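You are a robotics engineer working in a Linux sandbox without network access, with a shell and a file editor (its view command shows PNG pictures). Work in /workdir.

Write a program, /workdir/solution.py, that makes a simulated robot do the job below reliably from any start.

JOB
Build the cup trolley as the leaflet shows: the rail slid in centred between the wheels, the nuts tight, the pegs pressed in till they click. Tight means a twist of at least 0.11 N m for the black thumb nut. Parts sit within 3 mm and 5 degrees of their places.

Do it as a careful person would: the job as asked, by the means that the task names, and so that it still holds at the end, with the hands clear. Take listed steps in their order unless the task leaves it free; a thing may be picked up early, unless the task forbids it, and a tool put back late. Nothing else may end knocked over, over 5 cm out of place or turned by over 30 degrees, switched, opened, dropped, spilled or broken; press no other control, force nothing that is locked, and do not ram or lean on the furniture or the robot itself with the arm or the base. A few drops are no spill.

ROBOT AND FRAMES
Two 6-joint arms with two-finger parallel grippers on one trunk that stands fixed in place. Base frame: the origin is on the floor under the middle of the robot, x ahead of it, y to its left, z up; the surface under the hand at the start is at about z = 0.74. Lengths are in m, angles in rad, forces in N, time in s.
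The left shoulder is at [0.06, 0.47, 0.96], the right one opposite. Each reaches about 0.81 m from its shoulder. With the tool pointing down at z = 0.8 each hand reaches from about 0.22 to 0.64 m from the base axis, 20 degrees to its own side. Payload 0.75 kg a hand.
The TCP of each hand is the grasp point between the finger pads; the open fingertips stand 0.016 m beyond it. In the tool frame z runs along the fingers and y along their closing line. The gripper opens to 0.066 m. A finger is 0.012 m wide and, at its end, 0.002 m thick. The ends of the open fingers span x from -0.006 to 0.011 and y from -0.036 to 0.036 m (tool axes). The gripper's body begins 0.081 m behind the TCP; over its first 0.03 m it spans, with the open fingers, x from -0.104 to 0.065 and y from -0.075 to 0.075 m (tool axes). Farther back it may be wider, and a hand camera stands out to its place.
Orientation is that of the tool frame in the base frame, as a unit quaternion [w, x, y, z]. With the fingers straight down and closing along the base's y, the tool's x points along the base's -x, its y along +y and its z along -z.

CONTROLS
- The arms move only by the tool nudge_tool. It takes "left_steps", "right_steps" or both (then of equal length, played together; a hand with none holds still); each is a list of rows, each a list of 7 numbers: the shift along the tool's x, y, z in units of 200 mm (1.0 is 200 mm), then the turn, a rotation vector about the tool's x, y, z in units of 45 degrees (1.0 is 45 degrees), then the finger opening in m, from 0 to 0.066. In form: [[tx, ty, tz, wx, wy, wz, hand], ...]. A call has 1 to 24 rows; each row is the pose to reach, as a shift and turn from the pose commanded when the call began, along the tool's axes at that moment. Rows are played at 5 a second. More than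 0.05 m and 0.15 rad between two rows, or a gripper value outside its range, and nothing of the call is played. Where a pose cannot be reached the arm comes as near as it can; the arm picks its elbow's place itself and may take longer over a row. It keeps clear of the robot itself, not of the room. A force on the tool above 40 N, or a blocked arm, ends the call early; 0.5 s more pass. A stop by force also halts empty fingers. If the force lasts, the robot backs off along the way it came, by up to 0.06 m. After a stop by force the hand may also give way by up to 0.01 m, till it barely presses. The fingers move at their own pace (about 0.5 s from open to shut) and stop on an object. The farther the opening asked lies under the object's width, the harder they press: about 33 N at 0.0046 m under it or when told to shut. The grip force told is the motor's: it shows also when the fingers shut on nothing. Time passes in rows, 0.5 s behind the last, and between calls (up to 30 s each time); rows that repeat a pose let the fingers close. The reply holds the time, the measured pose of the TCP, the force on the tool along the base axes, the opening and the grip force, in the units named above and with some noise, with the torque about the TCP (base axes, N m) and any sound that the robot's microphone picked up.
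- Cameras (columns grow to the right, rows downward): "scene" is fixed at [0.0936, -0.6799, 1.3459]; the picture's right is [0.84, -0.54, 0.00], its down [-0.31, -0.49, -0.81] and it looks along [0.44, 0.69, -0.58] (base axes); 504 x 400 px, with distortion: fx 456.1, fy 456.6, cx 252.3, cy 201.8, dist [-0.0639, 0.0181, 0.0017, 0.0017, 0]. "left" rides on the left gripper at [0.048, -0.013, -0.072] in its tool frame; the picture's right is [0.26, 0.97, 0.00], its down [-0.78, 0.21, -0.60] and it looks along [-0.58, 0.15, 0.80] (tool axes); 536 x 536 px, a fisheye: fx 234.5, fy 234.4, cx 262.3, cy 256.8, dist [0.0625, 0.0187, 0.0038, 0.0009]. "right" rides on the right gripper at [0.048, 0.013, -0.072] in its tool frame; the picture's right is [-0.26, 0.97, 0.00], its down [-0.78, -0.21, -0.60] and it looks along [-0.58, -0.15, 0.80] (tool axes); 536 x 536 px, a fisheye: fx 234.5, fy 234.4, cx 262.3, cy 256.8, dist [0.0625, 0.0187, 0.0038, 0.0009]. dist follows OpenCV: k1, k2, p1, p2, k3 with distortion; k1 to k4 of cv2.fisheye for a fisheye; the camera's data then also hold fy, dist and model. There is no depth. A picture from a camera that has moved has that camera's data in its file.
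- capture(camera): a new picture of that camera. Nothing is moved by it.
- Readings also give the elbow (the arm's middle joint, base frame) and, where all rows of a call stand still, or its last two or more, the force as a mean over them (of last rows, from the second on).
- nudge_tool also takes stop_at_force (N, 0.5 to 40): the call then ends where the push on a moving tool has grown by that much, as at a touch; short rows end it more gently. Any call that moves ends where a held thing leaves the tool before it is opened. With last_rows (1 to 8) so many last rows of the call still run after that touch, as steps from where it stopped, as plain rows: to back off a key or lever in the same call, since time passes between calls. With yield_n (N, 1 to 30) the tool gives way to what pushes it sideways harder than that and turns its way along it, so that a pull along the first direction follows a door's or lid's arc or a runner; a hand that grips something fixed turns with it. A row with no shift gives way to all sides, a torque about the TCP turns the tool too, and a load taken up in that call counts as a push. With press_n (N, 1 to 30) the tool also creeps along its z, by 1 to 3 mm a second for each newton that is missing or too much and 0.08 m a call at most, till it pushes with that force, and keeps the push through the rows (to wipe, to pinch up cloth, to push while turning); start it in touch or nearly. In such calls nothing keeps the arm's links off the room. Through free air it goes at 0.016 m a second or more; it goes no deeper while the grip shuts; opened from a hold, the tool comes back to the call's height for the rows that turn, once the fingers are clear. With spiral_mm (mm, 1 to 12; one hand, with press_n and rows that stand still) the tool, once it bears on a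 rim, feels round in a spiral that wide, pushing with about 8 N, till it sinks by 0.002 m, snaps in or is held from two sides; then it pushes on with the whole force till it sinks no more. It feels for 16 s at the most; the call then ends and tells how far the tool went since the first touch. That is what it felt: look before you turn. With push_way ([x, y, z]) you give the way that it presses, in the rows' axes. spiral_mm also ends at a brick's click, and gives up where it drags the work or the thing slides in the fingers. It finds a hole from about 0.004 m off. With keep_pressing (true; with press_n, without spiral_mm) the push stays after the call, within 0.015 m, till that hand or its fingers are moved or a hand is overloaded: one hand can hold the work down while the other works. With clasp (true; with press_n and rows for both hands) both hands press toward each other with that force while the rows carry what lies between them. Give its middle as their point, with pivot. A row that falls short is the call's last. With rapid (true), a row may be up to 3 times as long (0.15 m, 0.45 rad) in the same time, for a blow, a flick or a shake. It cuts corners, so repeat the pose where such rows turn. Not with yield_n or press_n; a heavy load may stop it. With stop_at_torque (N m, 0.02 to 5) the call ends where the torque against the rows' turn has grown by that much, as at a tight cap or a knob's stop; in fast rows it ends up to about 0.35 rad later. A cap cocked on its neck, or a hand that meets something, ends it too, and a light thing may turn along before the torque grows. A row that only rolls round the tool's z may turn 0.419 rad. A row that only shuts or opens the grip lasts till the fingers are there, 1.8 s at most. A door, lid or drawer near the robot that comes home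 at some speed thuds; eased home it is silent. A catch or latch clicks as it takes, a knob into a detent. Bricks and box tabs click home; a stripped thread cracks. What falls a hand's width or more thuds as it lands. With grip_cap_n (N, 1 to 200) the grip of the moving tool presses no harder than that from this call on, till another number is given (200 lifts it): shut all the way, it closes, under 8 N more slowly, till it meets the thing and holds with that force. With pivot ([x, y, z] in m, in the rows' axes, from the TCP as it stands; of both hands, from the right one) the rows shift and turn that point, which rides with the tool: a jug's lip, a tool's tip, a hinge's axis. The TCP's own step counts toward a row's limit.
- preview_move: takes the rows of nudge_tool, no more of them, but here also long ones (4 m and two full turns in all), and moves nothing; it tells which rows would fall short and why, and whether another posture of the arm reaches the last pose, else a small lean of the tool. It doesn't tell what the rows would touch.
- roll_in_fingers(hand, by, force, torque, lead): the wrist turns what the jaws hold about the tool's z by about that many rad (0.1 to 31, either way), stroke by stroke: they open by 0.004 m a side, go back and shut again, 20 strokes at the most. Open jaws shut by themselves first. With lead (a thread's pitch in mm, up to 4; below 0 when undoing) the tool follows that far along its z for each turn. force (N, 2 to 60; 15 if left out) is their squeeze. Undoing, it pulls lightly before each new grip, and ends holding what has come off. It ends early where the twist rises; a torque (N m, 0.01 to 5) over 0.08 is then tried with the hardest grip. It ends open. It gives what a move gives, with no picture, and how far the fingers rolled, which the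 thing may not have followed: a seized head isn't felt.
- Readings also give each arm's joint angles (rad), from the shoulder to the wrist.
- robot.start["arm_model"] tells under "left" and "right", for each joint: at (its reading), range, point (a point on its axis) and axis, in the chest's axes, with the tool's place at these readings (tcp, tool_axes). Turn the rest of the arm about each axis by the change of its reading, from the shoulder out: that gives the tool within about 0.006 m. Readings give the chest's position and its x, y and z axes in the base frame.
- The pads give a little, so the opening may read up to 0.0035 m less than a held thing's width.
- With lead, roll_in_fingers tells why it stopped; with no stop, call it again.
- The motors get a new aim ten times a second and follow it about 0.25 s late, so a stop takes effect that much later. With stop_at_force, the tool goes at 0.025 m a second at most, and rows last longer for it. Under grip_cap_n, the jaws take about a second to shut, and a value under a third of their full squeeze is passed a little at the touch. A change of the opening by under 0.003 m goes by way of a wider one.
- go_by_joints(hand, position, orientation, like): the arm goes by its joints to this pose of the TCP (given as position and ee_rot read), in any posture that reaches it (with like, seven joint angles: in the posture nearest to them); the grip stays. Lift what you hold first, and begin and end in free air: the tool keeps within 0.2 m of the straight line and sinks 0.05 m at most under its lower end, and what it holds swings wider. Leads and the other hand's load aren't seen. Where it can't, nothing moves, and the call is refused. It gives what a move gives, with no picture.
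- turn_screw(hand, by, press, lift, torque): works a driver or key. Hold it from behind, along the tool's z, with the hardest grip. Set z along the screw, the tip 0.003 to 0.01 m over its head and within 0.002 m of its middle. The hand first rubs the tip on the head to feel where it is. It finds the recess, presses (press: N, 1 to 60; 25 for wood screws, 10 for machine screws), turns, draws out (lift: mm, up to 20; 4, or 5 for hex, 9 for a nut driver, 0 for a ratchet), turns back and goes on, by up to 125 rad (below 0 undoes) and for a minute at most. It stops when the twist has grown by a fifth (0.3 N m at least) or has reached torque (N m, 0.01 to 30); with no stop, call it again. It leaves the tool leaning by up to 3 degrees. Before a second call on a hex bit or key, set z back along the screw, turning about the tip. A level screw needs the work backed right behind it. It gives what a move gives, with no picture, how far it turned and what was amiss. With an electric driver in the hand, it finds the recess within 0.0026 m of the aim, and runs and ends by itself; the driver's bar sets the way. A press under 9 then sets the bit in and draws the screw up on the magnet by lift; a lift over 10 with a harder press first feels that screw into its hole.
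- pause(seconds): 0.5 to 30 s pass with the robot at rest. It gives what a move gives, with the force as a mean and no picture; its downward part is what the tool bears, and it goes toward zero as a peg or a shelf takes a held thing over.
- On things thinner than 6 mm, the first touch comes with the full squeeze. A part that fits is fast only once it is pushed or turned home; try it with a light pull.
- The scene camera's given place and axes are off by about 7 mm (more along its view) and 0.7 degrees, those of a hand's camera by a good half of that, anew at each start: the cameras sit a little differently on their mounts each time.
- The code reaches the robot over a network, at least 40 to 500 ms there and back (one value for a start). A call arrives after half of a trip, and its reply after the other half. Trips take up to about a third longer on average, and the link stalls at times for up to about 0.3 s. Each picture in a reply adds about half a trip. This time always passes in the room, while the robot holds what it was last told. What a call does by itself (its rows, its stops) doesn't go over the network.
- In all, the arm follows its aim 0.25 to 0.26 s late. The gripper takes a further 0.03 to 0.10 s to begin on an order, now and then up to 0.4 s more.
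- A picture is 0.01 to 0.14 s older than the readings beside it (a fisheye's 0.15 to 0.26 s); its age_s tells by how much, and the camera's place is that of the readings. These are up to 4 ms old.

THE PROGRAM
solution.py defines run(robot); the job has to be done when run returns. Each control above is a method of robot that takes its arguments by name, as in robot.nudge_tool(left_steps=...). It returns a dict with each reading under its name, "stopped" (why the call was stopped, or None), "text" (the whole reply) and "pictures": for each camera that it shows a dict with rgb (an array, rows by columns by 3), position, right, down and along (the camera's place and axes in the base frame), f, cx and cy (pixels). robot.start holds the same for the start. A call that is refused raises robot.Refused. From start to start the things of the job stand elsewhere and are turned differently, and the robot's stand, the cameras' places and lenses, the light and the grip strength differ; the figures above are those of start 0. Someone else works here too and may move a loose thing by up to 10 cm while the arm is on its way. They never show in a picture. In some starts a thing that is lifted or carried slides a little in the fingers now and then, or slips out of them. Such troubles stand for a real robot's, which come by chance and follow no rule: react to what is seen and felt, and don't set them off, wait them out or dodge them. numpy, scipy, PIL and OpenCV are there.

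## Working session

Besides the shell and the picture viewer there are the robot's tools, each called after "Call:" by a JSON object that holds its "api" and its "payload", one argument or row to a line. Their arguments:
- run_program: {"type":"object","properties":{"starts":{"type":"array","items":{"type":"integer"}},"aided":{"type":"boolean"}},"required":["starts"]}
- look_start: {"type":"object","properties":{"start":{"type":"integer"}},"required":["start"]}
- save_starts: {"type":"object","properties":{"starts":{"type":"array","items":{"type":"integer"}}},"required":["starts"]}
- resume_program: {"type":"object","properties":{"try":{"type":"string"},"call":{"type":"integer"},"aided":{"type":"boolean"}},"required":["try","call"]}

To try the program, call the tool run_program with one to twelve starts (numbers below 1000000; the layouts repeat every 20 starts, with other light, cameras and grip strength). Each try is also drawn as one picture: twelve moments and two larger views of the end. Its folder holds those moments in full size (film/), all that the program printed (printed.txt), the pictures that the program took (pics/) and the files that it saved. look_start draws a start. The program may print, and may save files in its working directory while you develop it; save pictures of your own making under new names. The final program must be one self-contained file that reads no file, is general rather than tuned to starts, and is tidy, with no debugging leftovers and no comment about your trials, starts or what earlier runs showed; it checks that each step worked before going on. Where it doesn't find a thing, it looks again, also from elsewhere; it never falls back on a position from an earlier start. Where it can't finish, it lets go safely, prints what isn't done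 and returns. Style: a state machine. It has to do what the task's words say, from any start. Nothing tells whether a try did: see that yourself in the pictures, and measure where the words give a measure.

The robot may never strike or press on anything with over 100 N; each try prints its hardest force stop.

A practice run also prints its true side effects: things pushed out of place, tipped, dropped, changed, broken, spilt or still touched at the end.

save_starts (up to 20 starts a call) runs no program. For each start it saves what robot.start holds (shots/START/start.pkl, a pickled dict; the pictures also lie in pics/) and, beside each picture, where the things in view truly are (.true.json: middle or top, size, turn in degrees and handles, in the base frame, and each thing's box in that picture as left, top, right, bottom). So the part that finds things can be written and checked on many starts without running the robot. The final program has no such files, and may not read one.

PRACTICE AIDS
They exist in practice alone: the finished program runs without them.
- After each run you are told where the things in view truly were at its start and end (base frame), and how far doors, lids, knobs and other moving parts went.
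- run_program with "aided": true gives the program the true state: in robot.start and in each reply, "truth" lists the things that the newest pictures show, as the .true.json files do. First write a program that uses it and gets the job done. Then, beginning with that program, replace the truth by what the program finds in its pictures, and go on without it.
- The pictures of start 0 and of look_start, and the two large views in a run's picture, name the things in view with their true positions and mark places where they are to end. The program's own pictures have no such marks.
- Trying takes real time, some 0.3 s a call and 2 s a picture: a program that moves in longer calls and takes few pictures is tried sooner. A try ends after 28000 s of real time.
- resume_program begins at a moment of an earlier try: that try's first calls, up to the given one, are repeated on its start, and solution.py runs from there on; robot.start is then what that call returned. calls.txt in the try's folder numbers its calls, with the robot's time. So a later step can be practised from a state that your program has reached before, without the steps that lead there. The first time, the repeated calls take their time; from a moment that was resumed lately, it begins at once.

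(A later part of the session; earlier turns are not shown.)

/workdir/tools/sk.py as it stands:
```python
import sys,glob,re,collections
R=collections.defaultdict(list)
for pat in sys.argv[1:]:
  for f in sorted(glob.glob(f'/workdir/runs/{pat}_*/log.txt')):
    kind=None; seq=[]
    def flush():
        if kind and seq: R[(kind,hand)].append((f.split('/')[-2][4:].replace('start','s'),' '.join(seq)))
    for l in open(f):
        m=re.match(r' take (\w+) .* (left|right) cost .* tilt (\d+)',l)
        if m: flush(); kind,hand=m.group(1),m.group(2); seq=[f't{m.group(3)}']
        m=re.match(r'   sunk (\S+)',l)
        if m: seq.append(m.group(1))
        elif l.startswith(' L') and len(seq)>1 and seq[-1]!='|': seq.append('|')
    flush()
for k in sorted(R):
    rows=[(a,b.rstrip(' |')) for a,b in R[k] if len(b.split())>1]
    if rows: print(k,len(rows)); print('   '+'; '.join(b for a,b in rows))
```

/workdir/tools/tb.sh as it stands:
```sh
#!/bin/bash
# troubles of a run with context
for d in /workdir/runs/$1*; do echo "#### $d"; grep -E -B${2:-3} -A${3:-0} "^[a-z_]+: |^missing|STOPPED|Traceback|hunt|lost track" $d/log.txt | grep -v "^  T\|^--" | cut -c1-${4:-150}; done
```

Call:
{"api": "run_program", "payload": {
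  "starts": [100,101,102,105,106,107,110,111,112,116],
  "aided": true
}}

```text
start 100: the program ran to its end; ended at 1335 s after 659 calls; force stops 0; side effects: none; picture: runs/033_start100/film.png
truly, at the start (base frame, m): black axle plate middle [0.455, 0.02, 0.768], turned -63.0 degrees; aluminium spacer middle [0.573, -0.302, 0.744], turned 63.0 degrees; white rail wheel middle [0.477, -0.13, 0.748], turned -95.0 degrees; aluminium spacer middle [0.345, -0.047, 0.744], turned -141.0 degrees; white rail wheel middle [0.624, -0.092, 0.748], turned -89.0 degrees; aluminium spacer middle [0.31, -0.085, 0.744], turned -102.0 degrees; white rail wheel middle [0.591, -0.217, 0.748], turned -59.0 degrees; aluminium spacer middle [0.536, -0.095, 0.744], turned -109.0 degrees; white rail wheel middle [0.504, -0.19, 0.748], turned -113.0 degrees; slotted aluminium rail middle [0.328, -0.228, 0.75], turned -78.0 degrees; blue trolley deck middle [0.58, 0.231, 0.752], turned -102.0 degrees; cork cup pad middle [0.581, 0.055, 0.748], turned 52.0 degrees; black thumb nut middle [0.435, 0.347, 0.747], turned -118.0 degrees; black thumb nut middle [0.442, 0.263, 0.747], turned 164.0 degrees; black thumb nut middle [0.475, 0.184, 0.747], turned -32.0 degrees; black thumb nut middle [0.354, 0.077, 0.747], turned -83.0 degrees
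truly, at the end (base frame, m): black axle plate middle [0.318, 0.066, 0.768], turned -89.0 degrees; aluminium spacer middle [0.344, 0.01, 0.756], turned 164.0 degrees; white rail wheel middle [0.292, 0.01, 0.769], turned -80.0 degrees; white rail wheel middle [0.344, 0.01, 0.769], turned -173.0 degrees; aluminium spacer middle [0.293, 0.01, 0.756], turned -76.0 degrees; slotted aluminium rail middle [0.318, 0.066, 0.768], turned -89.0 degrees; blue trolley deck middle [0.317, 0.065, 0.79], turned -89.0 degrees; cork cup pad middle [0.318, 0.065, 0.799], turned 35.0 degrees; black thumb nut middle [0.291, 0.122, 0.797], turned -47.0 degrees; black thumb nut middle [0.344, 0.01, 0.797], turned -127.0 degrees; black thumb nut middle [0.343, 0.122, 0.797], turned 77.0 degrees; black thumb nut middle [0.292, 0.01, 0.797], turned 9.0 degrees; yellow cup peg middle [0.296, 0.101, 0.81], turned -93.0 degrees; yellow cup peg middle [0.297, 0.03, 0.81], turned -105.0 degrees; yellow cup peg middle [0.359, 0.066, 0.81], turned 1.0 degrees; new red seal middle [0.412, 0.435, 0.747], turned -90.0 degrees
done ['wheels'] cpu 95 wall 2637

start 101: the program ran to its end; ended at 1419 s after 730 calls; force stops 0; side effects: none; picture: runs/033_start101/film.png
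truly, at the start (base frame, m): black axle plate middle [0.55, -0.051, 0.768], turned 23.0 degrees; aluminium spacer middle [0.593, -0.157, 0.744], turned 112.0 degrees; white rail wheel middle [0.515, -0.209, 0.748], turned -87.0 degrees; aluminium spacer middle [0.377, -0.039, 0.744], turned 55.0 degrees; white rail wheel middle [0.544, -0.261, 0.748], turned -90.0 degrees; aluminium spacer middle [0.482, -0.376, 0.744], turned 120.0 degrees; white rail wheel middle [0.596, -0.331, 0.748], turned 67.0 degrees; aluminium spacer middle [0.502, -0.155, 0.744], turned -37.0 degrees; white rail wheel middle [0.601, -0.215, 0.748], turned -77.0 degrees; slotted aluminium rail middle [0.378, -0.294, 0.75], turned -122.0 degrees; blue trolley deck middle [0.56, 0.205, 0.752], turned -101.0 degrees; cork cup pad middle [0.398, 0.036, 0.748], turned -115.0 degrees; black thumb nut middle [0.442, 0.206, 0.747], turned -103.0 degrees; black thumb nut middle [0.548, 0.058, 0.747], turned -70.0 degrees; black thumb nut middle [0.326, 0.059, 0.747], turned -54.0 degrees; black thumb nut middle [0.493, 0.088, 0.747], turned -76.0 degrees
truly, at the end (base frame, m): black axle plate middle [0.345, 0.054, 0.768], turned -57.0 degrees; aluminium spacer middle [0.293, 0.087, 0.756], turned 48.0 degrees; white rail wheel middle [0.353, -0.007, 0.769], turned 149.0 degrees; white rail wheel middle [0.293, 0.087, 0.769], turned 131.0 degrees; aluminium spacer middle [0.353, -0.007, 0.756], turned -32.0 degrees; slotted aluminium rail middle [0.345, 0.053, 0.768], turned -57.0 degrees; blue trolley deck middle [0.345, 0.053, 0.79], turned -57.0 degrees; cork cup pad middle [0.345, 0.053, 0.799], turned -108.0 degrees; black thumb nut middle [0.293, 0.087, 0.797], turned -34.0 degrees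; black thumb nut middle [0.397, 0.02, 0.797], turned 10.0 degrees; black thumb nut middle [0.337, 0.115, 0.797], turned 43.0 degrees; black thumb nut middle [0.353, -0.007, 0.797], turned 9.0 degrees; yellow cup peg middle [0.309, 0.072, 0.81], turned -76.0 degrees; yellow cup peg middle [0.347, 0.012, 0.81], turned -75.0 degrees; yellow cup peg middle [0.379, 0.075, 0.81], turned 30.0 degrees; chrome chamber top middle [0.357, 0.415, 0.747], turned -90.0 degrees
done ['clear'] cpu 120 wall 2820

start 102: the program ran to its end; ended at 1272 s after 675 calls; force stops 0; side effects: none; picture: runs/033_start102/film.png
truly, at the start (base frame, m): black axle plate middle [0.512, -0.041, 0.768], turned -88.0 degrees; aluminium spacer middle [0.412, -0.061, 0.744], turned -152.0 degrees; white rail wheel middle [0.608, -0.068, 0.748], turned -85.0 degrees; aluminium spacer middle [0.519, -0.298, 0.744], turned 60.0 degrees; white rail wheel middle [0.623, -0.129, 0.748], turned -70.0 degrees; aluminium spacer middle [0.386, -0.1, 0.744], turned -79.0 degrees; white rail wheel middle [0.535, -0.229, 0.748], turned -57.0 degrees; aluminium spacer middle [0.662, -0.301, 0.744], turned 94.0 degrees; white rail wheel middle [0.61, -0.224, 0.748], turned -67.0 degrees; slotted aluminium rail middle [0.365, -0.273, 0.75], turned -60.0 degrees; blue trolley deck middle [0.564, 0.224, 0.752], turned 64.0 degrees; cork cup pad middle [0.364, 0.303, 0.748], turned -83.0 degrees; black thumb nut middle [0.432, 0.249, 0.747], turned -103.0 degrees; black thumb nut middle [0.375, 0.095, 0.747], turned -66.0 degrees; black thumb nut middle [0.449, 0.163, 0.747], turned -71.0 degrees; black thumb nut middle [0.452, 0.07, 0.747], turned -70.0 degrees
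truly, at the end (base frame, m): black axle plate middle [0.319, 0.06, 0.768], turned -92.0 degrees; white rail wheel middle [0.343, 0.003, 0.769], turned 133.0 degrees; aluminium spacer middle [0.292, 0.004, 0.756], turned 105.0 degrees; white rail wheel middle [0.291, 0.004, 0.769], turned -11.0 degrees; aluminium spacer middle [0.343, 0.003, 0.756], turned 134.0 degrees; slotted aluminium rail middle [0.319, 0.061, 0.768], turned -92.0 degrees; blue trolley deck middle [0.319, 0.059, 0.79], turned 88.0 degrees; cork cup pad middle [0.32, 0.059, 0.799], turned -118.0 degrees; black thumb nut middle [0.343, 0.003, 0.797], turned -61.0 degrees; black thumb nut middle [0.347, 0.115, 0.797], turned 25.0 degrees; black thumb nut middle [0.295, 0.116, 0.797], turned 8.0 degrees; black thumb nut middle [0.292, 0.004, 0.797], turned 24.0 degrees; yellow cup peg middle [0.338, 0.024, 0.81], turned -129.0 degrees; yellow cup peg middle [0.341, 0.093, 0.81], turned -126.0 degrees; yellow cup peg middle [0.279, 0.061, 0.81], turned 2.0 degrees; chrome chamber top middle [0.357, 0.465, 0.747], turned -90.0 degrees
done ['spacers'] cpu 110 wall 2450

start 105: the program ran to its end; ended at 1426 s after 681 calls; force stops 0; side effects: none; picture: runs/033_start105/film.png
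truly, at the start (base frame, m): black axle plate middle [0.501, -0.038, 0.768], turned -48.0 degrees; aluminium spacer middle [0.343, -0.065, 0.744], turned 129.0 degrees; white rail wheel middle [0.493, -0.17, 0.748], turned -98.0 degrees; aluminium spacer middle [0.398, -0.217, 0.744], turned 9.0 degrees; white rail wheel middle [0.412, -0.272, 0.748], turned -146.0 degrees; aluminium spacer middle [0.371, 0.046, 0.744], turned 126.0 degrees; white rail wheel middle [0.566, -0.31, 0.748], turned -53.0 degrees; aluminium spacer middle [0.268, -0.076, 0.744], turned 115.0 degrees; white rail wheel middle [0.552, -0.22, 0.748], turned -83.0 degrees; slotted aluminium rail middle [0.313, -0.252, 0.75], turned -80.0 degrees; blue trolley deck middle [0.533, 0.235, 0.752], turned -106.0 degrees; cork cup pad middle [0.275, 0.215, 0.748], turned -168.0 degrees; black thumb nut middle [0.407, 0.294, 0.747], turned -125.0 degrees; black thumb nut middle [0.409, 0.225, 0.747], turned -89.0 degrees; black thumb nut middle [0.298, 0.025, 0.747], turned -89.0 degrees; black thumb nut middle [0.435, 0.11, 0.747], turned -122.0 degrees
truly, at the end (base frame, m): black axle plate middle [0.371, 0.025, 0.768], turned -111.0 degrees; aluminium spacer middle [0.326, -0.018, 0.756], turned 133.0 degrees; white rail wheel middle [0.326, -0.018, 0.769], turned -102.0 degrees; aluminium spacer middle [0.375, -0.036, 0.756], turned 29.0 degrees; white rail wheel middle [0.375, -0.037, 0.769], turned 96.0 degrees; slotted aluminium rail middle [0.371, 0.026, 0.768], turned -111.0 degrees; blue trolley deck middle [0.371, 0.025, 0.79], turned -111.0 degrees; cork cup pad middle [0.371, 0.024, 0.799], turned -173.0 degrees; black thumb nut middle [0.415, 0.068, 0.797], turned -59.0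 degrees; black thumb nut middle [0.367, 0.087, 0.797], turned -3.0 degrees; black thumb nut middle [0.374, -0.036, 0.797], turned -55.0 degrees; black thumb nut middle [0.326, -0.018, 0.797], turned -37.0 degrees; yellow cup peg middle [0.409, 0.01, 0.81], turned -37.0 degrees; yellow cup peg middle [0.365, 0.065, 0.81], turned -101.0 degrees; yellow cup peg middle [0.339, -0.001, 0.81], turned -134.0 degrees; chrome chamber top middle [0.307, 0.465, 0.747], turned -90.0 degrees
done ['clear'] cpu 124 wall 2793

start 106: the program ran to its end; ended at 1435 s after 754 calls; force stops 0; side effects: none; picture: runs/033_start106/film.png
truly, at the start (base frame, m): black axle plate middle [0.516, -0.093, 0.768], turned -102.0 degrees; aluminium spacer middle [0.399, -0.165, 0.744], turned -112.0 degrees; white rail wheel middle [0.517, -0.214, 0.748], turned -79.0 degrees; aluminium spacer middle [0.401, -0.122, 0.744], turned -112.0 degrees; white rail wheel middle [0.511, -0.272, 0.748], turned -82.0 degrees; aluminium spacer middle [0.355, -0.158, 0.744], turned 94.0 degrees; white rail wheel middle [0.493, -0.364, 0.748], turned -60.0 degrees; aluminium spacer middle [0.312, -0.108, 0.744], turned 59.0 degrees; white rail wheel middle [0.62, -0.216, 0.748], turned -79.0 degrees; slotted aluminium rail middle [0.376, -0.324, 0.75], turned -98.0 degrees; blue trolley deck middle [0.563, 0.164, 0.752], turned -80.0 degrees; cork cup pad middle [0.403, -0.05, 0.748], turned 27.0 degrees; black thumb nut middle [0.419, 0.175, 0.747], turned -82.0 degrees; black thumb nut middle [0.396, 0.12, 0.747], turned 137.0 degrees; black thumb nut middle [0.414, 0.074, 0.747], turned -76.0 degrees; black thumb nut middle [0.459, 0.093, 0.747], turned 114.0 degrees
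truly, at the end (base frame, m): black axle plate middle [0.343, -0.077, 0.768], turned -76.0 degrees; white rail wheel middle [0.331, -0.137, 0.769], turned -67.0 degrees; white rail wheel middle [0.382, -0.125, 0.769], turned -123.0 degrees; slotted aluminium rail middle [0.343, -0.077, 0.768], turned -76.0 degrees; blue trolley deck middle [0.343, -0.077, 0.79], turned -76.0 degrees; cork cup pad middle [0.343, -0.077, 0.799], turned 25.0 degrees; black thumb nut middle [0.304, -0.029, 0.797], turned -22.0 degrees; black thumb nut middle [0.354, -0.016, 0.797], turned -142.0 degrees; black thumb nut middle [0.331, -0.137, 0.797], turned 9.0 degrees; black thumb nut middle [0.381, -0.125, 0.797], turned -145.0 degrees; yellow cup peg middle [0.314, -0.048, 0.81], turned -63.0 degrees; yellow cup peg middle [0.332, -0.116, 0.81], turned -81.0 degrees; yellow cup peg middle [0.383, -0.067, 0.811], turned -131.0 degrees; cracked chamber middle [0.352, 0.505, 0.764], turned -90.0 degrees; chrome chamber top middle [0.357, 0.415, 0.747], turned -90.0 degrees; new red seal middle [0.412, 0.335, 0.747], turned -90.0 degrees
done [] cpu 131 wall 2751

start 107: the program ran to its end; ended at 1368 s after 674 calls; force stops 0; side effects: none; picture: runs/033_start107/film.png
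truly, at the start (base frame, m): black axle plate middle [0.478, 0.053, 0.768], turned 171.0 degrees; aluminium spacer middle [0.359, 0.081, 0.744], turned 58.0 degrees; white rail wheel middle [0.491, -0.073, 0.748], turned -54.0 degrees; aluminium spacer middle [0.598, -0.069, 0.744], turned -24.0 degrees; white rail wheel middle [0.537, -0.178, 0.748], turned -90.0 degrees; aluminium spacer middle [0.357, 0.0, 0.744], turned -33.0 degrees; white rail wheel middle [0.584, -0.277, 0.748], turned 75.0 degrees; aluminium spacer middle [0.345, -0.053, 0.744], turned -158.0 degrees; white rail wheel middle [0.609, -0.2, 0.748], turned -142.0 degrees; slotted aluminium rail middle [0.397, -0.195, 0.75], turned 100.0 degrees; blue trolley deck middle [0.568, 0.235, 0.752], turned 98.0 degrees; cork cup pad middle [0.316, 0.29, 0.748], turned 163.0 degrees; black thumb nut middle [0.437, 0.341, 0.747], turned -123.0 degrees; black thumb nut middle [0.382, 0.282, 0.747], turned -51.0 degrees; black thumb nut middle [0.438, 0.191, 0.747], turned -122.0 degrees; black thumb nut middle [0.419, 0.143, 0.747], turned -110.0 degrees
truly, at the end (base frame, m): black axle plate middle [0.39, 0.022, 0.768], turned -120.0 degrees; white rail wheel middle [0.384, -0.039, 0.769], turned -147.0 degrees; aluminium spacer middle [0.384, -0.039, 0.756], turned 3.0 degrees; white rail wheel middle [0.339, -0.014, 0.769], turned -75.0 degrees; aluminium spacer middle [0.339, -0.014, 0.756], turned -165.0 degrees; slotted aluminium rail middle [0.389, 0.02, 0.768], turned 60.0 degrees; blue trolley deck middle [0.39, 0.022, 0.79], turned 60.0 degrees; cork cup pad middle [0.39, 0.022, 0.799], turned 143.0 degrees; black thumb nut middle [0.395, 0.083, 0.797], turned -42.0 degrees; black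 thumb nut middle [0.339, -0.014, 0.797], turned 39.0 degrees; black thumb nut middle [0.44, 0.058, 0.797], turned -37.0 degrees; black thumb nut middle [0.384, -0.039, 0.797], turned 19.0 degrees; yellow cup peg middle [0.39, -0.019, 0.81], turned -153.0 degrees; yellow cup peg middle [0.425, 0.042, 0.81], turned -150.0 degrees; yellow cup peg middle [0.355, 0.042, 0.81], turned -30.0 degrees; chrome chamber top middle [0.357, 0.515, 0.747], turned -90.0 degrees
done [] cpu 91 wall 2698

start 110: the program ran to its end; ended at 1324 s after 712 calls; force stops 0; side effects: none; picture: runs/033_start110/film.png
truly, at the start (base frame, m): black axle plate middle [0.523, -0.121, 0.768], turned -120.0 degrees; aluminium spacer middle [0.369, 0.047, 0.744], turned 145.0 degrees; white rail wheel middle [0.383, -0.171, 0.748], turned -86.0 degrees; aluminium spacer middle [0.424, -0.338, 0.744], turned -172.0 degrees; white rail wheel middle [0.453, -0.277, 0.748], turned -85.0 degrees; aluminium spacer middle [0.562, -0.377, 0.744], turned 106.0 degrees; white rail wheel middle [0.458, -0.395, 0.748], turned -73.0 degrees; aluminium spacer middle [0.466, -0.449, 0.744], turned -104.0 degrees; white rail wheel middle [0.556, -0.292, 0.748], turned -57.0 degrees; slotted aluminium rail middle [0.309, -0.371, 0.75], turned -113.0 degrees; blue trolley deck middle [0.519, 0.101, 0.752], turned -87.0 degrees; cork cup pad middle [0.286, -0.202, 0.748], turned -103.0 degrees; black thumb nut middle [0.353, 0.112, 0.747], turned -120.0 degrees; black thumb nut middle [0.418, 0.12, 0.747], turned -74.0 degrees; black thumb nut middle [0.361, -0.057, 0.747], turned 173.0 degrees; black thumb nut middle [0.391, -0.109, 0.747], turned -74.0 degrees
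truly, at the end (base frame, m): black axle plate middle [0.321, -0.039, 0.768], turned 143.0 degrees; white rail wheel middle [0.26, -0.026, 0.769], turned -64.0 degrees; white rail wheel middle [0.35, -0.093, 0.769], turned -118.0 degrees; aluminium spacer middle [0.35, -0.093, 0.756], turned 120.0 degrees; white rail wheel middle [0.291, 0.015, 0.769], turned -46.0 degrees; aluminium spacer middle [0.26, -0.026, 0.756], turned -53.0 degrees; slotted aluminium rail middle [0.32, -0.038, 0.768], turned -37.0 degrees; blue trolley deck middle [0.321, -0.039, 0.79], turned -37.0 degrees; cork cup pad middle [0.321, -0.039, 0.799], turned -96.0 degrees; black thumb nut middle [0.381, -0.052, 0.797], turned 91.0 degrees; black thumb nut middle [0.291, 0.015, 0.797], turned 2.0 degrees; black thumb nut middle [0.35, -0.093, 0.797], turned -94.0 degrees; black thumb nut middle [0.26, -0.026, 0.797], turned 67.0 degrees; yellow cup peg middle [0.335, -0.075, 0.811], turned -78.0 degrees; yellow cup peg middle [0.281, -0.035, 0.81], turned -48.0 degrees; yellow cup peg middle [0.345, -0.007, 0.81], turned -130.0 degrees
done ['wheels'] cpu 114 wall 2612

start 111: the program ran to its end; ended at 1422 s after 648 calls; force stops 0; side effects: none; picture: runs/033_start111/film.png
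truly, at the start (base frame, m): black axle plate middle [0.429, 0.026, 0.768], turned -173.0 degrees; aluminium spacer middle [0.317, 0.101, 0.744], turned -87.0 degrees; white rail wheel middle [0.5, -0.123, 0.748], turned -78.0 degrees; aluminium spacer middle [0.372, -0.208, 0.744], turned -110.0 degrees; white rail wheel middle [0.436, -0.209, 0.748], turned -79.0 degrees; aluminium spacer middle [0.547, -0.041, 0.744], turned -177.0 degrees; white rail wheel middle [0.506, -0.299, 0.748], turned -128.0 degrees; aluminium spacer middle [0.566, -0.086, 0.744], turned 41.0 degrees; white rail wheel middle [0.559, -0.22, 0.748], turned -108.0 degrees; slotted aluminium rail middle [0.306, -0.216, 0.75], turned -94.0 degrees; blue trolley deck middle [0.539, 0.26, 0.752], turned -93.0 degrees; cork cup pad middle [0.402, -0.122, 0.748], turned -86.0 degrees; black thumb nut middle [0.443, 0.334, 0.747], turned -134.0 degrees; black thumb nut middle [0.529, 0.127, 0.747], turned -124.0 degrees; black thumb nut middle [0.359, 0.115, 0.747], turned 55.0 degrees; black thumb nut middle [0.428, 0.148, 0.747], turned -31.0 degrees
truly, at the end (base frame, m): black axle plate middle [0.329, 0.072, 0.768], turned -98.0 degrees; white rail wheel middle [0.295, 0.02, 0.769], turned -35.0 degrees; aluminium spacer middle [0.347, 0.013, 0.756], turned 176.0 degrees; aluminium spacer middle [0.296, 0.02, 0.756], turned 69.0 degrees; white rail wheel middle [0.347, 0.013, 0.769], turned -179.0 degrees; slotted aluminium rail middle [0.329, 0.073, 0.768], turned -98.0 degrees; blue trolley deck middle [0.329, 0.071, 0.79], turned -98.0 degrees; cork cup pad middle [0.33, 0.072, 0.799], turned -63.0 degrees; black thumb nut middle [0.312, 0.131, 0.797], turned -49.0 degrees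; black thumb nut middle [0.347, 0.013, 0.797], turned -43.0 degrees; black thumb nut middle [0.363, 0.124, 0.797], turned 171.0 degrees; black thumb nut middle [0.296, 0.02, 0.797], turned 17.0 degrees; yellow cup peg middle [0.304, 0.038, 0.811], turned -138.0 degrees; yellow cup peg middle [0.369, 0.066, 0.81], turned -9.0 degrees; yellow cup peg middle [0.315, 0.108, 0.81], turned -40.0 degrees; chrome chamber top middle [0.357, 0.515, 0.747], turned -90.0 degrees
done [] cpu 81 wall 2862

start 112: the program ran to its end; ended at 1301 s after 692 calls; force stops 0; side effects: none; picture: runs/033_start112/film.png
truly, at the start (base frame, m): black axle plate middle [0.473, -0.045, 0.768], turned -156.0 degrees; aluminium spacer middle [0.499, -0.306, 0.744], turned 170.0 degrees; white rail wheel middle [0.471, -0.17, 0.748], turned -97.0 degrees; aluminium spacer middle [0.508, -0.369, 0.744], turned 84.0 degrees; white rail wheel middle [0.471, -0.229, 0.748], turned -96.0 degrees; aluminium spacer middle [0.356, -0.069, 0.744], turned -85.0 degrees; white rail wheel middle [0.549, -0.322, 0.748], turned -106.0 degrees; aluminium spacer middle [0.557, -0.273, 0.744], turned 65.0 degrees; white rail wheel middle [0.553, -0.169, 0.748], turned -75.0 degrees; slotted aluminium rail middle [0.386, -0.272, 0.75], turned -74.0 degrees; blue trolley deck middle [0.511, 0.173, 0.752], turned -90.0 degrees; cork cup pad middle [0.291, -0.048, 0.748], turned -167.0 degrees; black thumb nut middle [0.406, 0.294, 0.747], turned -128.0 degrees; black thumb nut middle [0.423, 0.247, 0.747], turned 168.0 degrees; black thumb nut middle [0.463, 0.056, 0.747], turned -55.0 degrees; black thumb nut middle [0.392, 0.054, 0.747], turned -105.0 degrees
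truly, at the end (base frame, m): black axle plate middle [0.305, 0.029, 0.768], turned 121.0 degrees; aluminium spacer middle [0.312, -0.032, 0.756], turned -136.0 degrees; white rail wheel middle [0.312, -0.032, 0.769], turned 12.0 degrees; aluminium spacer middle [0.298, 0.09, 0.756], turned 134.0 degrees; white rail wheel middle [0.298, 0.091, 0.769], turned -86.0 degrees; aluminium spacer middle [0.254, 0.064, 0.756], turned -62.0 degrees; white rail wheel middle [0.254, 0.064, 0.769], turned -32.0 degrees; white rail wheel middle [0.356, -0.005, 0.769], turned -146.0 degrees; slotted aluminium rail middle [0.305, 0.029, 0.768], turned -59.0 degrees; blue trolley deck middle [0.305, 0.029, 0.79], turned -59.0 degrees; cork cup pad middle [0.306, 0.029, 0.799], turned -165.0 degrees; black thumb nut middle [0.298, 0.09, 0.797], turned -49.0 degrees; black thumb nut middle [0.254, 0.064, 0.797], turned -117.0 degrees; black thumb nut middle [0.356, -0.005, 0.797], turned 25.0 degrees; black thumb nut middle [0.312, -0.032, 0.797], turned 78.0 degrees; yellow cup peg middle [0.27, 0.049, 0.81], turned -98.0 degrees
done [] cpu 90 wall 2732

start 116: the program ran to its end; ended at 1231 s after 679 calls; force stops 0; side effects: none; picture: runs/033_start116/film.png
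truly, at the start (base frame, m): black axle plate middle [0.45, 0.016, 0.768], turned -41.0 degrees; aluminium spacer middle [0.478, -0.196, 0.744], turned 30.0 degrees; white rail wheel middle [0.46, -0.113, 0.748], turned -105.0 degrees; aluminium spacer middle [0.486, -0.281, 0.744], turned -103.0 degrees; white rail wheel middle [0.412, -0.226, 0.748], turned -84.0 degrees; aluminium spacer middle [0.44, -0.16, 0.744], turned 88.0 degrees; white rail wheel middle [0.554, -0.27, 0.748], turned -84.0 degrees; aluminium spacer middle [0.395, -0.145, 0.744], turned 60.0 degrees; white rail wheel middle [0.546, -0.147, 0.748], turned -64.0 degrees; slotted aluminium rail middle [0.294, -0.087, 0.75], turned -69.0 degrees; blue trolley deck middle [0.516, 0.202, 0.752], turned -87.0 degrees; cork cup pad middle [0.375, 0.351, 0.748], turned -17.0 degrees; black thumb nut middle [0.377, 0.237, 0.747], turned -77.0 degrees; black thumb nut middle [0.387, 0.275, 0.747], turned 92.0 degrees; black thumb nut middle [0.355, 0.167, 0.747], turned -88.0 degrees; black thumb nut middle [0.415, 0.144, 0.747], turned -111.0 degrees
truly, at the end (base frame, m): black axle plate middle [0.324, 0.063, 0.768], turned -62.0 degrees; white rail wheel middle [0.32, 0.125, 0.769], turned -110.0 degrees; white rail wheel middle [0.327, 0.002, 0.769], turned -53.0 degrees; aluminium spacer middle [0.327, 0.002, 0.756], turned 97.0 degrees; white rail wheel middle [0.274, 0.1, 0.769], turned -53.0 degrees; aluminium spacer middle [0.275, 0.1, 0.756], turned 73.0 degrees; white rail wheel middle [0.373, 0.026, 0.769], turned -125.0 degrees; slotted aluminium rail middle [0.323, 0.064, 0.768], turned -62.0 degrees; blue trolley deck middle [0.324, 0.063, 0.79], turned -62.0 degrees; cork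 cup pad middle [0.325, 0.063, 0.799], turned -45.0 degrees; black thumb nut middle [0.327, 0.002, 0.797], turned 4.0 degrees; black thumb nut middle [0.32, 0.125, 0.797], turned -168.0 degrees; black thumb nut middle [0.373, 0.026, 0.797], turned 80.0 degrees; black thumb nut middle [0.275, 0.101, 0.797], turned -52.0 degrees; yellow cup peg middle [0.29, 0.084, 0.81], turned -98.0 degrees; yellow cup peg middle [0.323, 0.022, 0.81], turned -82.0 degrees
done [] cpu 78 wall 2628
```

```bash
cd /workdir; for r in runs/033_*; do echo "$r: $(tail -3 $r/log.txt | grep -v '^  T' | head -1) | snaps $(grep -c 'heard: snap' $r/log.txt) | $(grep -E '^[a-z_]+: ' $r/log.txt | tr '\n' ';') | $(grep heard $r/log.txt | grep -v snap | tr '\n' ';' | cut -c1-200)"; done; cat mock/log0.txt | cut -c1-200; ps aux | grep mock.py | head -1
```

```text
runs/033_start100: the trolley is built | snaps 3 | wheels: the wheel isn't where it was; | 
runs/033_start101: the trolley is built | snaps 3 | clear: the spacer isn't where it was; | 
runs/033_start102: the trolley is built | snaps 3 | spacers: the spacer isn't where it was; | 
runs/033_start105: the trolley is built | snaps 3 | clear: the spacer isn't where it was; | 
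runs/033_start106: the trolley is built | snaps 3 |  | 
runs/033_start107: the trolley is built | snaps 3 |  | 
runs/033_start110: the trolley is built | snaps 3 | wheels: the wheel slipped out of the fingers; | 
runs/033_start111: the trolley is built | snaps 3 |  | 
runs/033_start112: the trolley is built | snaps 3 |  | 
runs/033_start116: the trolley is built | snaps 3 |  | 
0 OK takes 23 steps 43 cpu 30
1 FAIL takes 0 steps 7 cpu 4
     survey: can't find the peg
     survey: can't find the peg
     survey: can't find the peg
     survey: can't find the peg
     survey: can't find the peg
     survey: can't find the peg
     survey: can't find the peg
     survey: can't find the peg
     not done: 4 x spacer, 4 x wheel, 1 x rail, 1 x deck, 4 x nut, 1 x pad, 3 x peg
2 OK takes 25 steps 44 cpu 39
3 OK takes 25 steps 45 cpu 49
4 OK takes 25 steps 40 cpu 45
     deck: HEAVY 0.609
5 OK takes 24 steps 41 cpu 46
     deck: HEAVY 0.614
6 OK takes 28 steps 48 cpu 64
     deck: HEAVY 0.624
     deck: HEAVY 0.623
7 OK takes 25 steps 46 cpu 36
8 OK takes 26 steps 44 cpu 62
     deck: HEAVY 0.605
9 OK takes 24 steps 45 cpu 37
10 OK takes 24 steps 41 cpu 46
11 OK takes 23 steps 41 cpu 25
12 OK takes 24 steps 42 cpu 33
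13 OK takes 27 steps 42 cpu 51
14 OK takes 24 steps 42 cpu 40
     deck: HEAVY 0.606
15 OK takes 28 steps 49 cpu 72
16 OK takes 21 steps 40 cpu 22
17 FAIL takes 18 steps 45 cpu 181
     nuts: no way to bring the nut
     nuts: no way to bring the nut
     nuts: no way to bring the nut
     nuts: no way to bring the nut
     nuts: no way to bring the nut
     nuts: no way to bring the nut
     nuts: no way to bring the nut
     nuts: no way to bring the nut
     not done: 1 x nut, 1 x pad, 3 x peg
18 OK takes 22 steps 36 cpu 23
19 OK takes 27 steps 49 cpu 59
20 FAIL takes 18 steps 58 cpu 44
     pad: no way to bring the pad
     pad: no way to bring the pad
     pad: no way to bring the pad
     pad: no way to bring the pad
     pad: no way to bring the pad
     pad: no way to bring the pad
     pad: no way to bring the pad
     not done: 1 x pad, 3 x peg
21 FAIL takes 0 steps 7 cpu 4
     survey: can't find the peg
     survey: can't find the peg
     survey: can't find the peg
     survey: can't find the peg
     survey: can't find the peg
     survey: can't find the peg
     survey: can't find the peg
     survey: can't find the peg
     not done: 4 x spacer, 4 x wheel, 1 x rail, 1 x deck, 4 x nut, 1 x pad, 3 x peg
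22 OK takes 25 steps 44 cpu 38
23 OK takes 25 steps 47 cpu 66
24 OK takes 24 steps 40 cpu 29
     deck: HEAVY 0.610
25 OK takes 23 steps 41 cpu 30
     deck: HEAVY 0.616
26 FAIL takes 22 steps 53 cpu 213
     deck: HEAVY 0.625
     deck: HEAVY 0.624
     nuts: no way to bring the nut
     nuts: no way to bring the nut
     nuts: no way to bring the nut
     nuts: no way to bring the nut
     nuts: no way to bring the nut
     nuts: no way to bring the nut
     nuts: no way to bring the nut
     nuts: no way to bring the nut
     not done: 1 x nut, 1 x pad, 3 x peg
27 OK takes 25 steps 44 cpu 39
28 OK takes 26 steps 44 cpu 50
     deck: HEAVY 0.619
     deck: HEAVY 0.617
     deck: HEAVY 0.610
29 OK takes 24 steps 43 cpu 44
30 OK takes 24 steps 41 cpu 37
31 OK takes 23 steps 43 cpu 24
32 OK takes 23 steps 45 cpu 29
33 OK takes 27 steps 41 cpu 55
34 OK takes 24 steps 42 cpu 28
35 OK takes 28 steps 52 cpu 60
36 OK takes 21 steps 39 cpu 20
37 FAIL takes 18 steps 48 cpu 191
     deck: HEAVY 0.620
     deck: HEAVY 0.621
     nuts: no way to bring the nut
     nuts: no way to bring the nut
     nuts: no way to bring the nut
     nuts: no way to bring the nut
     nuts: no way to bring the nut
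     nuts: no way to bring the nut
     nuts: no way to bring the nut
     nuts: no way to bring the nut
     not done: 1 x nut, 1 x pad, 3 x peg
38 OK takes 22 steps 39 cpu 25
39 OK takes 26 steps 48 cpu 64
40 OK takes 23 steps 41 cpu 26
41 FAIL takes 0 steps 7 cpu 4
     survey: can't find the peg
     survey: can't find the peg
     survey: can't find the peg
     survey: can't find the peg
     survey: can't find the peg
     survey: can't find the peg
     survey: can't find the peg
     survey: can't find the peg
     not done: 4 x spacer, 4 x wheel, 1 x rail, 1 x deck, 4 x nut, 1 x pad, 3 x peg
42 OK takes 24 steps 42 cpu 36
43 OK takes 25 steps 46 cpu 47
44 OK takes 25 steps 38 cpu 45
     deck: HEAVY 0.613
     deck: HEAVY 0.612
     deck: HEAVY 0.610
45 OK takes 23 steps 40 cpu 28
     deck: HEAVY 0.616
46 OK takes 28 steps 46 cpu 68
     deck: HEAVY 0.620
47 OK takes 24 steps 41 cpu 36
48 OK takes 25 steps 41 cpu 45
     deck: HEAVY 0.607
49 OK takes 24 steps 43 cpu 43
50 OK takes 24 steps 46 cpu 36
51 OK takes 23 steps 43 cpu 25
52 OK takes 23 steps 44 cpu 32
53 OK takes 26 steps 40 cpu 46
54 OK takes 24 steps 42 cpu 29
55 OK takes 28 steps 49 cpu 66
56 OK takes 21 steps 40 cpu 21
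57 OK takes 23 steps 40 cpu 65
     deck: HEAVY 0.620
     deck: HEAVY 0.622
58 OK takes 22 steps 38 cpu 23
59 OK takes 27 steps 49 cpu 85
60 OK takes 23 steps 43 cpu 23
61 FAIL takes 0 steps 7 cpu 4
     survey: can't find the peg
     survey: can't find the peg
     survey: can't find the peg
     survey: can't find the peg
     survey: can't find the peg
     survey: can't find the peg
     survey: can't find the peg
     survey: can't find the peg
     not done: 4 x spacer, 4 x wheel, 1 x rail, 1 x deck, 4 x nut, 1 x pad, 3 x peg
62 OK takes 25 steps 42 cpu 39
63 OK takes 25 steps 46 cpu 68
64 OK takes 24 steps 41 cpu 39
     deck: HEAVY 0.611
     deck: HEAVY 0.610
65 OK takes 24 steps 46 cpu 43
     deck: HEAVY 0.614
66 OK takes 29 steps 46 cpu 80
     deck: HEAVY 0.626
     deck: HEAVY 0.625
67 OK takes 25 steps 45 cpu 39
68 OK takes 26 steps 44 cpu 38
     deck: HEAVY 0.609
69 OK takes 24 steps 42 cpu 37
70 OK takes 25 steps 41 cpu 39
71 OK takes 24 steps 44 cpu 29
```

```bash
cd /workdir; python3 tools/sk.py 033 | cut -c1-1500
```

```text
('deck', 'left') 10
   t10 2.6; t0 6.3; t0 4.9; t0 6.9; t18 7.1; t0 5.3; t10 1.6 11.1; t0 3.0; t0 -1.1 -0.9 -0.9 | -0.6 -0.4 -0.1 | -0.4 -0.5 -0.7 | 6.0; t0 5.8
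('pad', 'left') 5
   t25 4.0; t0 5.4; t0 5.1; t0 6.2; t0 5.5
('pad', 'right') 5
   t10 2.7; t0 4.7; t0 5.3; t10 8.6; t0 6.2
('peg', 'left') 28
   t0 2.8; t0 4.2; t0 3.4; t0 2.5 4.1; t0 0.5 0.1 3.1; t0 0.5 3.1; t0 3.6; t0 2.9; t0 4.1; t10 5.5; t0 3.0; t0 3.6; t10 3.9; t0 2.7; t0 3.7; t10 5.5; t0 3.2; t18 5.5; t0 2.1 5.5; t0 2.5 2.4 2.5 | 2.4 1.9 2.8; t0 3.7; t0 2.9; t0 2.7; t0 3.3; t0 1.5 1.3 1.6 | 3.2; t0 2.7; t0 0.3 3.5; t0 -1.1 -0.8 -0.7 | -0.6 -0.5 -0.1 | 2.9
('peg', 'right') 2
   t10 2.7; t18 2.6
('spacer', 'left') 5
   t10 4.2 4.0; t10 5.5 5.1; t0 5.4 5.6; t0 9.6 8.4; t0 5.0 3.9
('spacer', 'right') 35
   t18 9.9 -0.6 12.5; t10 5.7 -0.4 6.6; t25 6.8 0.4 6.6; t10 8.2 0.6 6.0; t18 9.7 6.8; t0 8.6 0.4 1.4 1.1 | 0.9 9.4; t18 7.2 6.5; t10 8.2 5.2; t18 7.3 5.5; t0 6.1 1.1 6.6; t18 7.4 4.6; t18 7.6 8.0; t0 5.7 0.7 2.0 5.7; t0 9.9 4.9; t0 8.1 4.2; t0 10.1 7.7; t0 4.5 1.5 0.6 1.8 | 0.5 6.6; t0 4.6 3.5; t0 8.3 6.0; t25 6.3 0.6 7.3; t0 4.6 1.0 5.7; t0 5.0 5.7; t0 7.5 6.1; t10 6.9 2.4 7.0; t18 8.4 6.5; t18 6.3 5.7; t25 7.6 1.5 6.7; t0 6.4 6.1; t10 10.4 6.1; t0 5.2 0.2 5.9; t0 9.7 2.1 0.8 1.4 | 1.6 2.3 8.0; t10 5.7 1.0 9.4; t18 8.5 5.4; t0 9.0 1.7 1.3 9.6; t10 9.2 6.6
('wheel', 'right') 40
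   t18 8.7 5.9; t25 11.1 7.1; t0 9.0 5.0; t31 6.3 1.3 9.5; t10 10.2 5.3; t25 10.9 2.8; t0 7.8 -0.1 6.9; t10 12.0 7.0; t10 9.2 8.2; t18 9.0 5.5; t25 5.4 4.2; t31 6.1 2.2 9.7; t18 10.6 7.2; t25 8.3 8.9; t0 8.3 1.0 9.1; t0 9.9 5.2; t0 6.6 6.3; t0 8.7 6.7; t0 5.0 2.8; t18 5.5 3.9; t25 7.2 6.1; t25 9.0 -0.2 11.6; t0 5.9 5.5; t10 6.7 2.6; t0 6.2 0.4 5.3; t0 6.7 5.9; t0 5.4 3.8; t0 9.4 7.7; t18 6.5 6.6; t18 8.5 5.5; t0 6.3 4.5; t0 6.6 6.0; t0 10.0 7.7; t10 7.1 3.4; t0 7.5 5.7; t10 5.7 1.3 7.0; t10 8.0 5.8; t18 7.7 1.5 10.5; t0 8.3 5.5; t10 8.4 2.6
```

```bash
cd /workdir; for r in runs/033_*; do n=$(grep -n "== .* pegs t" $r/log.txt | head -1 | cut -d: -f1); echo "## $r"; tail -n +$n $r/log.txt | grep -E "sunk|held|press|snap|lean" | sed -E 's/ L[0-9]+ . plate ([0-9.]+) \[[^]]*\] held ([0-9.]+) \[ *([-0-9.]+) +[-0-9.]+ +([-0-9.]+) +[-0-9.]+ +([-0-9.]+) .*/ H(x\3 z\4 r\5)/; s/   sunk ([-0-9.]+).*/s\1/; s/   press ([0-9]+) .* ([0-9.]+) *\]/p\1:\2/; s/   heard: snap/SNAP/; s/   lean.*/\n/' | tr '\n' ' ' | sed 's/   */\n/g' | tr '\n' ' ' | sed 's/SNAP \([^ ]*\)/SNAP \1\n/g'; echo; done | cut -c1-330
```

```text
## runs/033_start100
 H(x1.3 z-0. r-0.1) s2.8 H(x1.3 z-0. r2.6) p5:39. SNAP p7:35.8
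 H(x0.6 z2. r1.) s4.2 H(x-0.2 z-0. r-0.2) p5:37.4 p7:37.5 p9:37.5 p11:37.5 p13:37. p15:37.1 p17:37. p19:36.9 SNAP p21:34.3
 H(x0.4 z0. r0.3) s3.4 H(x1.6 z-0. r2.9) p5:37.9 p7:37.9 p9:37.8 p11:37.9 p13:37.5 p15:37.5 p17:37.4 p19:36.8 p21:36.3 SNAP p23:34.8
 
## runs/033_start101
 H(x1.2 z0. r-0.8) s2.5 s4.1 H(x0.2 z-0. r0.3) p5:38.3 p7:38.5 SNAP p9:36.7
 H(x1.3 z-0. r0.2) s0.5 s0.1 s3.1 H(x-0.1 z0. r-0.4) p5:39.3 p7:39.1 p9:39. SNAP p11:35.4
 H(x1.1 z-0. r-0.2) s0.5 s3.1 H(x0.5 z-0. r1.2) p5:38.9 p7:38.9 p9:37.4 p11:37.3 p13:37.3 SNAP p15:35.9
 
## runs/033_start102
 H(x0.9 z-0. r-0.8) s3.6 H(x0.3 z-0. r0.7) SNAP p5:36.2
 H(x1.1 z0. r-0.9) s2.9 H(x0.4 z-0. r0.7) SNAP p5:37.5
 H(x0.8 z2. r1.3) s4.1 H(x0.2 z-0. r0.3) p5:36.8 p7:37.5 p9:37.4 p11:37.4 p13:37.2 p15:37.2 p17:36.9 SNAP p19:34.6
 
## runs/033_start105
 H(x3. z-0.4 r3.2) s5.5 H(x1. z-1.9 r-0.9) p5:37.6 SNAP p7:34.4
 H(x1.3 z0. r-0.4) s3.0 H(x1.4 z-0.1 r2.6) p5:36.8 p7:36.8 p9:36.8 p11:36.8 SNAP p13:35.6
 H(x1.8 z-0. r0.9) s3.6 H(x1.1 z-0.1 r1.9) p5:37.7 p7:37.7 p9:37.6 p11:37.6 p13:37.5 p15:37.2 p17:37.1 SNAP p19:35.4
 
## runs/033_start106
 H(x-0.5 z-1.9 r-1.3) s2.7 H(x0.4 z-0. r0.4) p5:37.9 SNAP p7:37.4
 H(x1.3 z0. r-0.1) s2.6 H(x0.7 z-0.3 r1.6) p5:39. SNAP p7:36.9
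 H(x0.4 z-2. r0.2) s3.9 H(x0.7 z-0.1 r1.) p5:38.4 SNAP p7:35.4
 
## runs/033_start107
 H(x-0. z0. r-0.8) s2.7 H(x1.5 z-0.1 r2.4) SNAP p5:37.1
 H(x0. z0. r-0.6) s3.7 H(x-0.1 z-0. r-0.2) p5:38.9 p7:39. SNAP p9:35.5
 H(x0.6 z-0.2 r1.5) s5.5 H(x-2.9 z0.3 r-2.8) p5:37.2 p7:37.3 p9:37.3 p11:37.5 p13:36.2 p15:36.1 SNAP p17:34.2
 
## runs/033_start110
 H(x1.5 z0. r-0.7) s3.2 H(x1.5 z-0.1 r2.5) p5:39.5 SNAP p7:36.3
 H(x2. z-0.3 r1.5) s5.5 H(x-3.8 z0.8 r-4.6) p5:38.4 p7:38. p9:37.5 SNAP p11:34.3
 H(x1.5 z0. r-0.3) s2.1 SNAP s5.5
 
## runs/033_start111
 H(x0.9 z-0. r-0.8) s2.5 s2.4 s2.5 H(x2.7 z1.8 r5.1) s2.4 s1.9 s2.8 H(x-0.3 z1.9 r1.9) p5:37.4 p7:37.4 p9:37.4 p11:37.4 p13:37.4 p15:37.4 p17:35.9 p19:35.8 SNAP p21:34.2
 H(x0.3 z0. r0.) s3.7 H(x0.4 z-2. r-1.7) SNAP p5:37.5
 H(x0.4 z0. r0.2) s2.9 H(x2.2 z-2. r1.1) SNAP p5:38.3
 
## runs/033_start112
 H(x1.4 z-0. r0.1) s2.7 H(x1.2 z-0.1 r2.5) p5:39.7 SNAP p7:36.5
 H(x1.3 z-0. r0.) s3.3 H(x0. z-0. r0.1) p5:38.3 p7:38.3 p9:38.3 SNAP p11:35.2
 H(x0.9 z-2. r-1.7) s1.5 s1.3 s1.6 H(x-0.4 z2. r1.7) s3.2 H(x0.4 z0. r0.8) p5:39.4 p7:39.3 p9:39.2 SNAP p11:36.
 
## runs/033_start116
 H(x-0.2 z0. r-1.2) s2.7 H(x1.1 z-0. r1.4) p5:39.3 p7:39.2 SNAP p9:35.8
 H(x1.5 z0. r0.1) s0.3 s3.5 H(x0.8 z-0.1 r1.6) p5:38.7 p7:38.6 p9:38.6 SNAP p11:35.7
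 H(x0.8 z-2. r-1.6) s-1.1 s-0.8 s-0.7 H(x1.3 z-0.4 r2.9) s-0.6 s-0.5 s-0.1 H(x-0. z-0. r0.4) s2.9 H(x1.7 z-2.1 r1.1) SNAP p5:38.2
 
```

```bash
cd /workdir; for s in 17 20 26 37; do echo "## $s"; grep -v "no way" mock/$s.txt | grep -E "nut|moved|slid|pad" | tail -14; done; tools/tb.sh 033_start110 12 22 170
```

```text
## 17
take pad [355.6 -67.7] r pad c1 t10
slid [330.  -88.6] 110 st [330. -90.] 110
moved deck [583.4 -28.5]
take nut [443.6 165.4] l nut c2 t0
moved nut [419.9 161.6]
nuts: MOVED
take nut [419.9 161.6] l nut c3 t0
take nut [422.6  -8.6] r nut c4 t0
not done: 1 x nut, 1 x pad, 3 x peg
## 20
take nut [357.1  78. ] l nut c0 t0
slid [340.   49.1] 89 st [340.  50.] 90
take nut [443.3 264.9] l nut c2 t0
take nut [435.9 348.6] l nut c2 t0
take nut [300. 280.] l nut c2 t0
take nut [477.1 186.2] l nut c3 t0
moved pad [661.6  53.4]
pad: MOVED
not done: 1 x pad, 3 x peg
## 26
moved spacer [ 414.6 -177.6]
take pad [405.5 -48.1] l pad c2 t18
slid [350.3 -82.1] 121 st [350. -80.] 120
moved wheel [ 512.7 -413. ]
take nut [420.3 177.2] l nut c3 t0
take nut [397.4 122.3] l nut c2 t0
take nut [460.7  95.6] l nut c4 t18
take nut [460. -40.] r nut c4 t0
not done: 1 x nut, 1 x pad, 3 x peg
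## 37
take pad [355.6 -67.7] r pad c1 t10
slid [331.4 -88.2] 107 st [330. -90.] 110
moved spacer [ 385.1 -348.4]
moved rail [ 400.  -315.9]
take nut [443.6 165.4] l nut c2 t0
take nut [436.5 250.7] l nut c3 t0
take nut [422.6  -8.6] r nut c4 t0
not done: 1 x nut, 1 x pad, 3 x peg
#### /workdir/runs/033_start110
   at [-0.2 -0.5 -0.5]
 L148 r plate 0.81 [0.  0.2 0.1] held 0.68 [-0.1 -0.2  0.1  0.   0.   0. ] w34.5
   sunk 6.7 [-1.1 -0.9]
   sunk 5.9 [-1.3 -0.9]
   down [-1.  -0.3  2.4]
 L156 r plate 0.76 [-0.1 -0.1  0.1]
   seat 0.92 [-0.3 -0.2  0.3]
== 156 wheels t 334
 take wheel [ 448.8 -282.5] right cost 0.0 tilt 0 head -5
 L158 r wheel 0.87 [0.  0.4 0. ]
   at [-0.2  0.6 -1. ]
STOPPED 162 stopped in row 8 (right hand): the held thing left the tool; the commanded pose is now the measured one
wheels: the wheel slipped out of the fingers
== 162 recover t 347
== 164 search t 350
 L167 r plate 0.84 [0.1 0.3 0.2]
 L169 r plate 0.81 [-0.  -0.1 -0.1]
 L171 r plate 0.78 [0.5 0.2 0.1]
   hunt wheel 0.30 [-135.3  199.7    3.5] [  20.9    4.1 -123.6]
== 171 survey t 358
   peg 0.99
   peg 0.99
   peg 0.98
== 192 set_plate t 399
== 192 spacers t 399
== 192 wheels t 399
 take wheel [ 458.4 -322.7] right cost 0.1 tilt 0 head -44
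 L195 r wheel 0.95 [-0.5  0.7 -0. ]
   at [-0.7  0.6  0.5]
 L200 r plate 0.80 [ 0.   0.1 -0.1] held 0.74 [-0.7 -0.2  0.2  0.   0.  -0. ] w34.8
   sunk 5.4 [-0.8  0.2]
   sunk 3.8 [-0.5 -0.1]
   down [0.1 0.2 2. ]
 L208 r plate 0.72 [ 0.1 -0.2  0. ]
   seat 0.94 [-0.  -0.1  1.1]
== 208 wheels t 449
```

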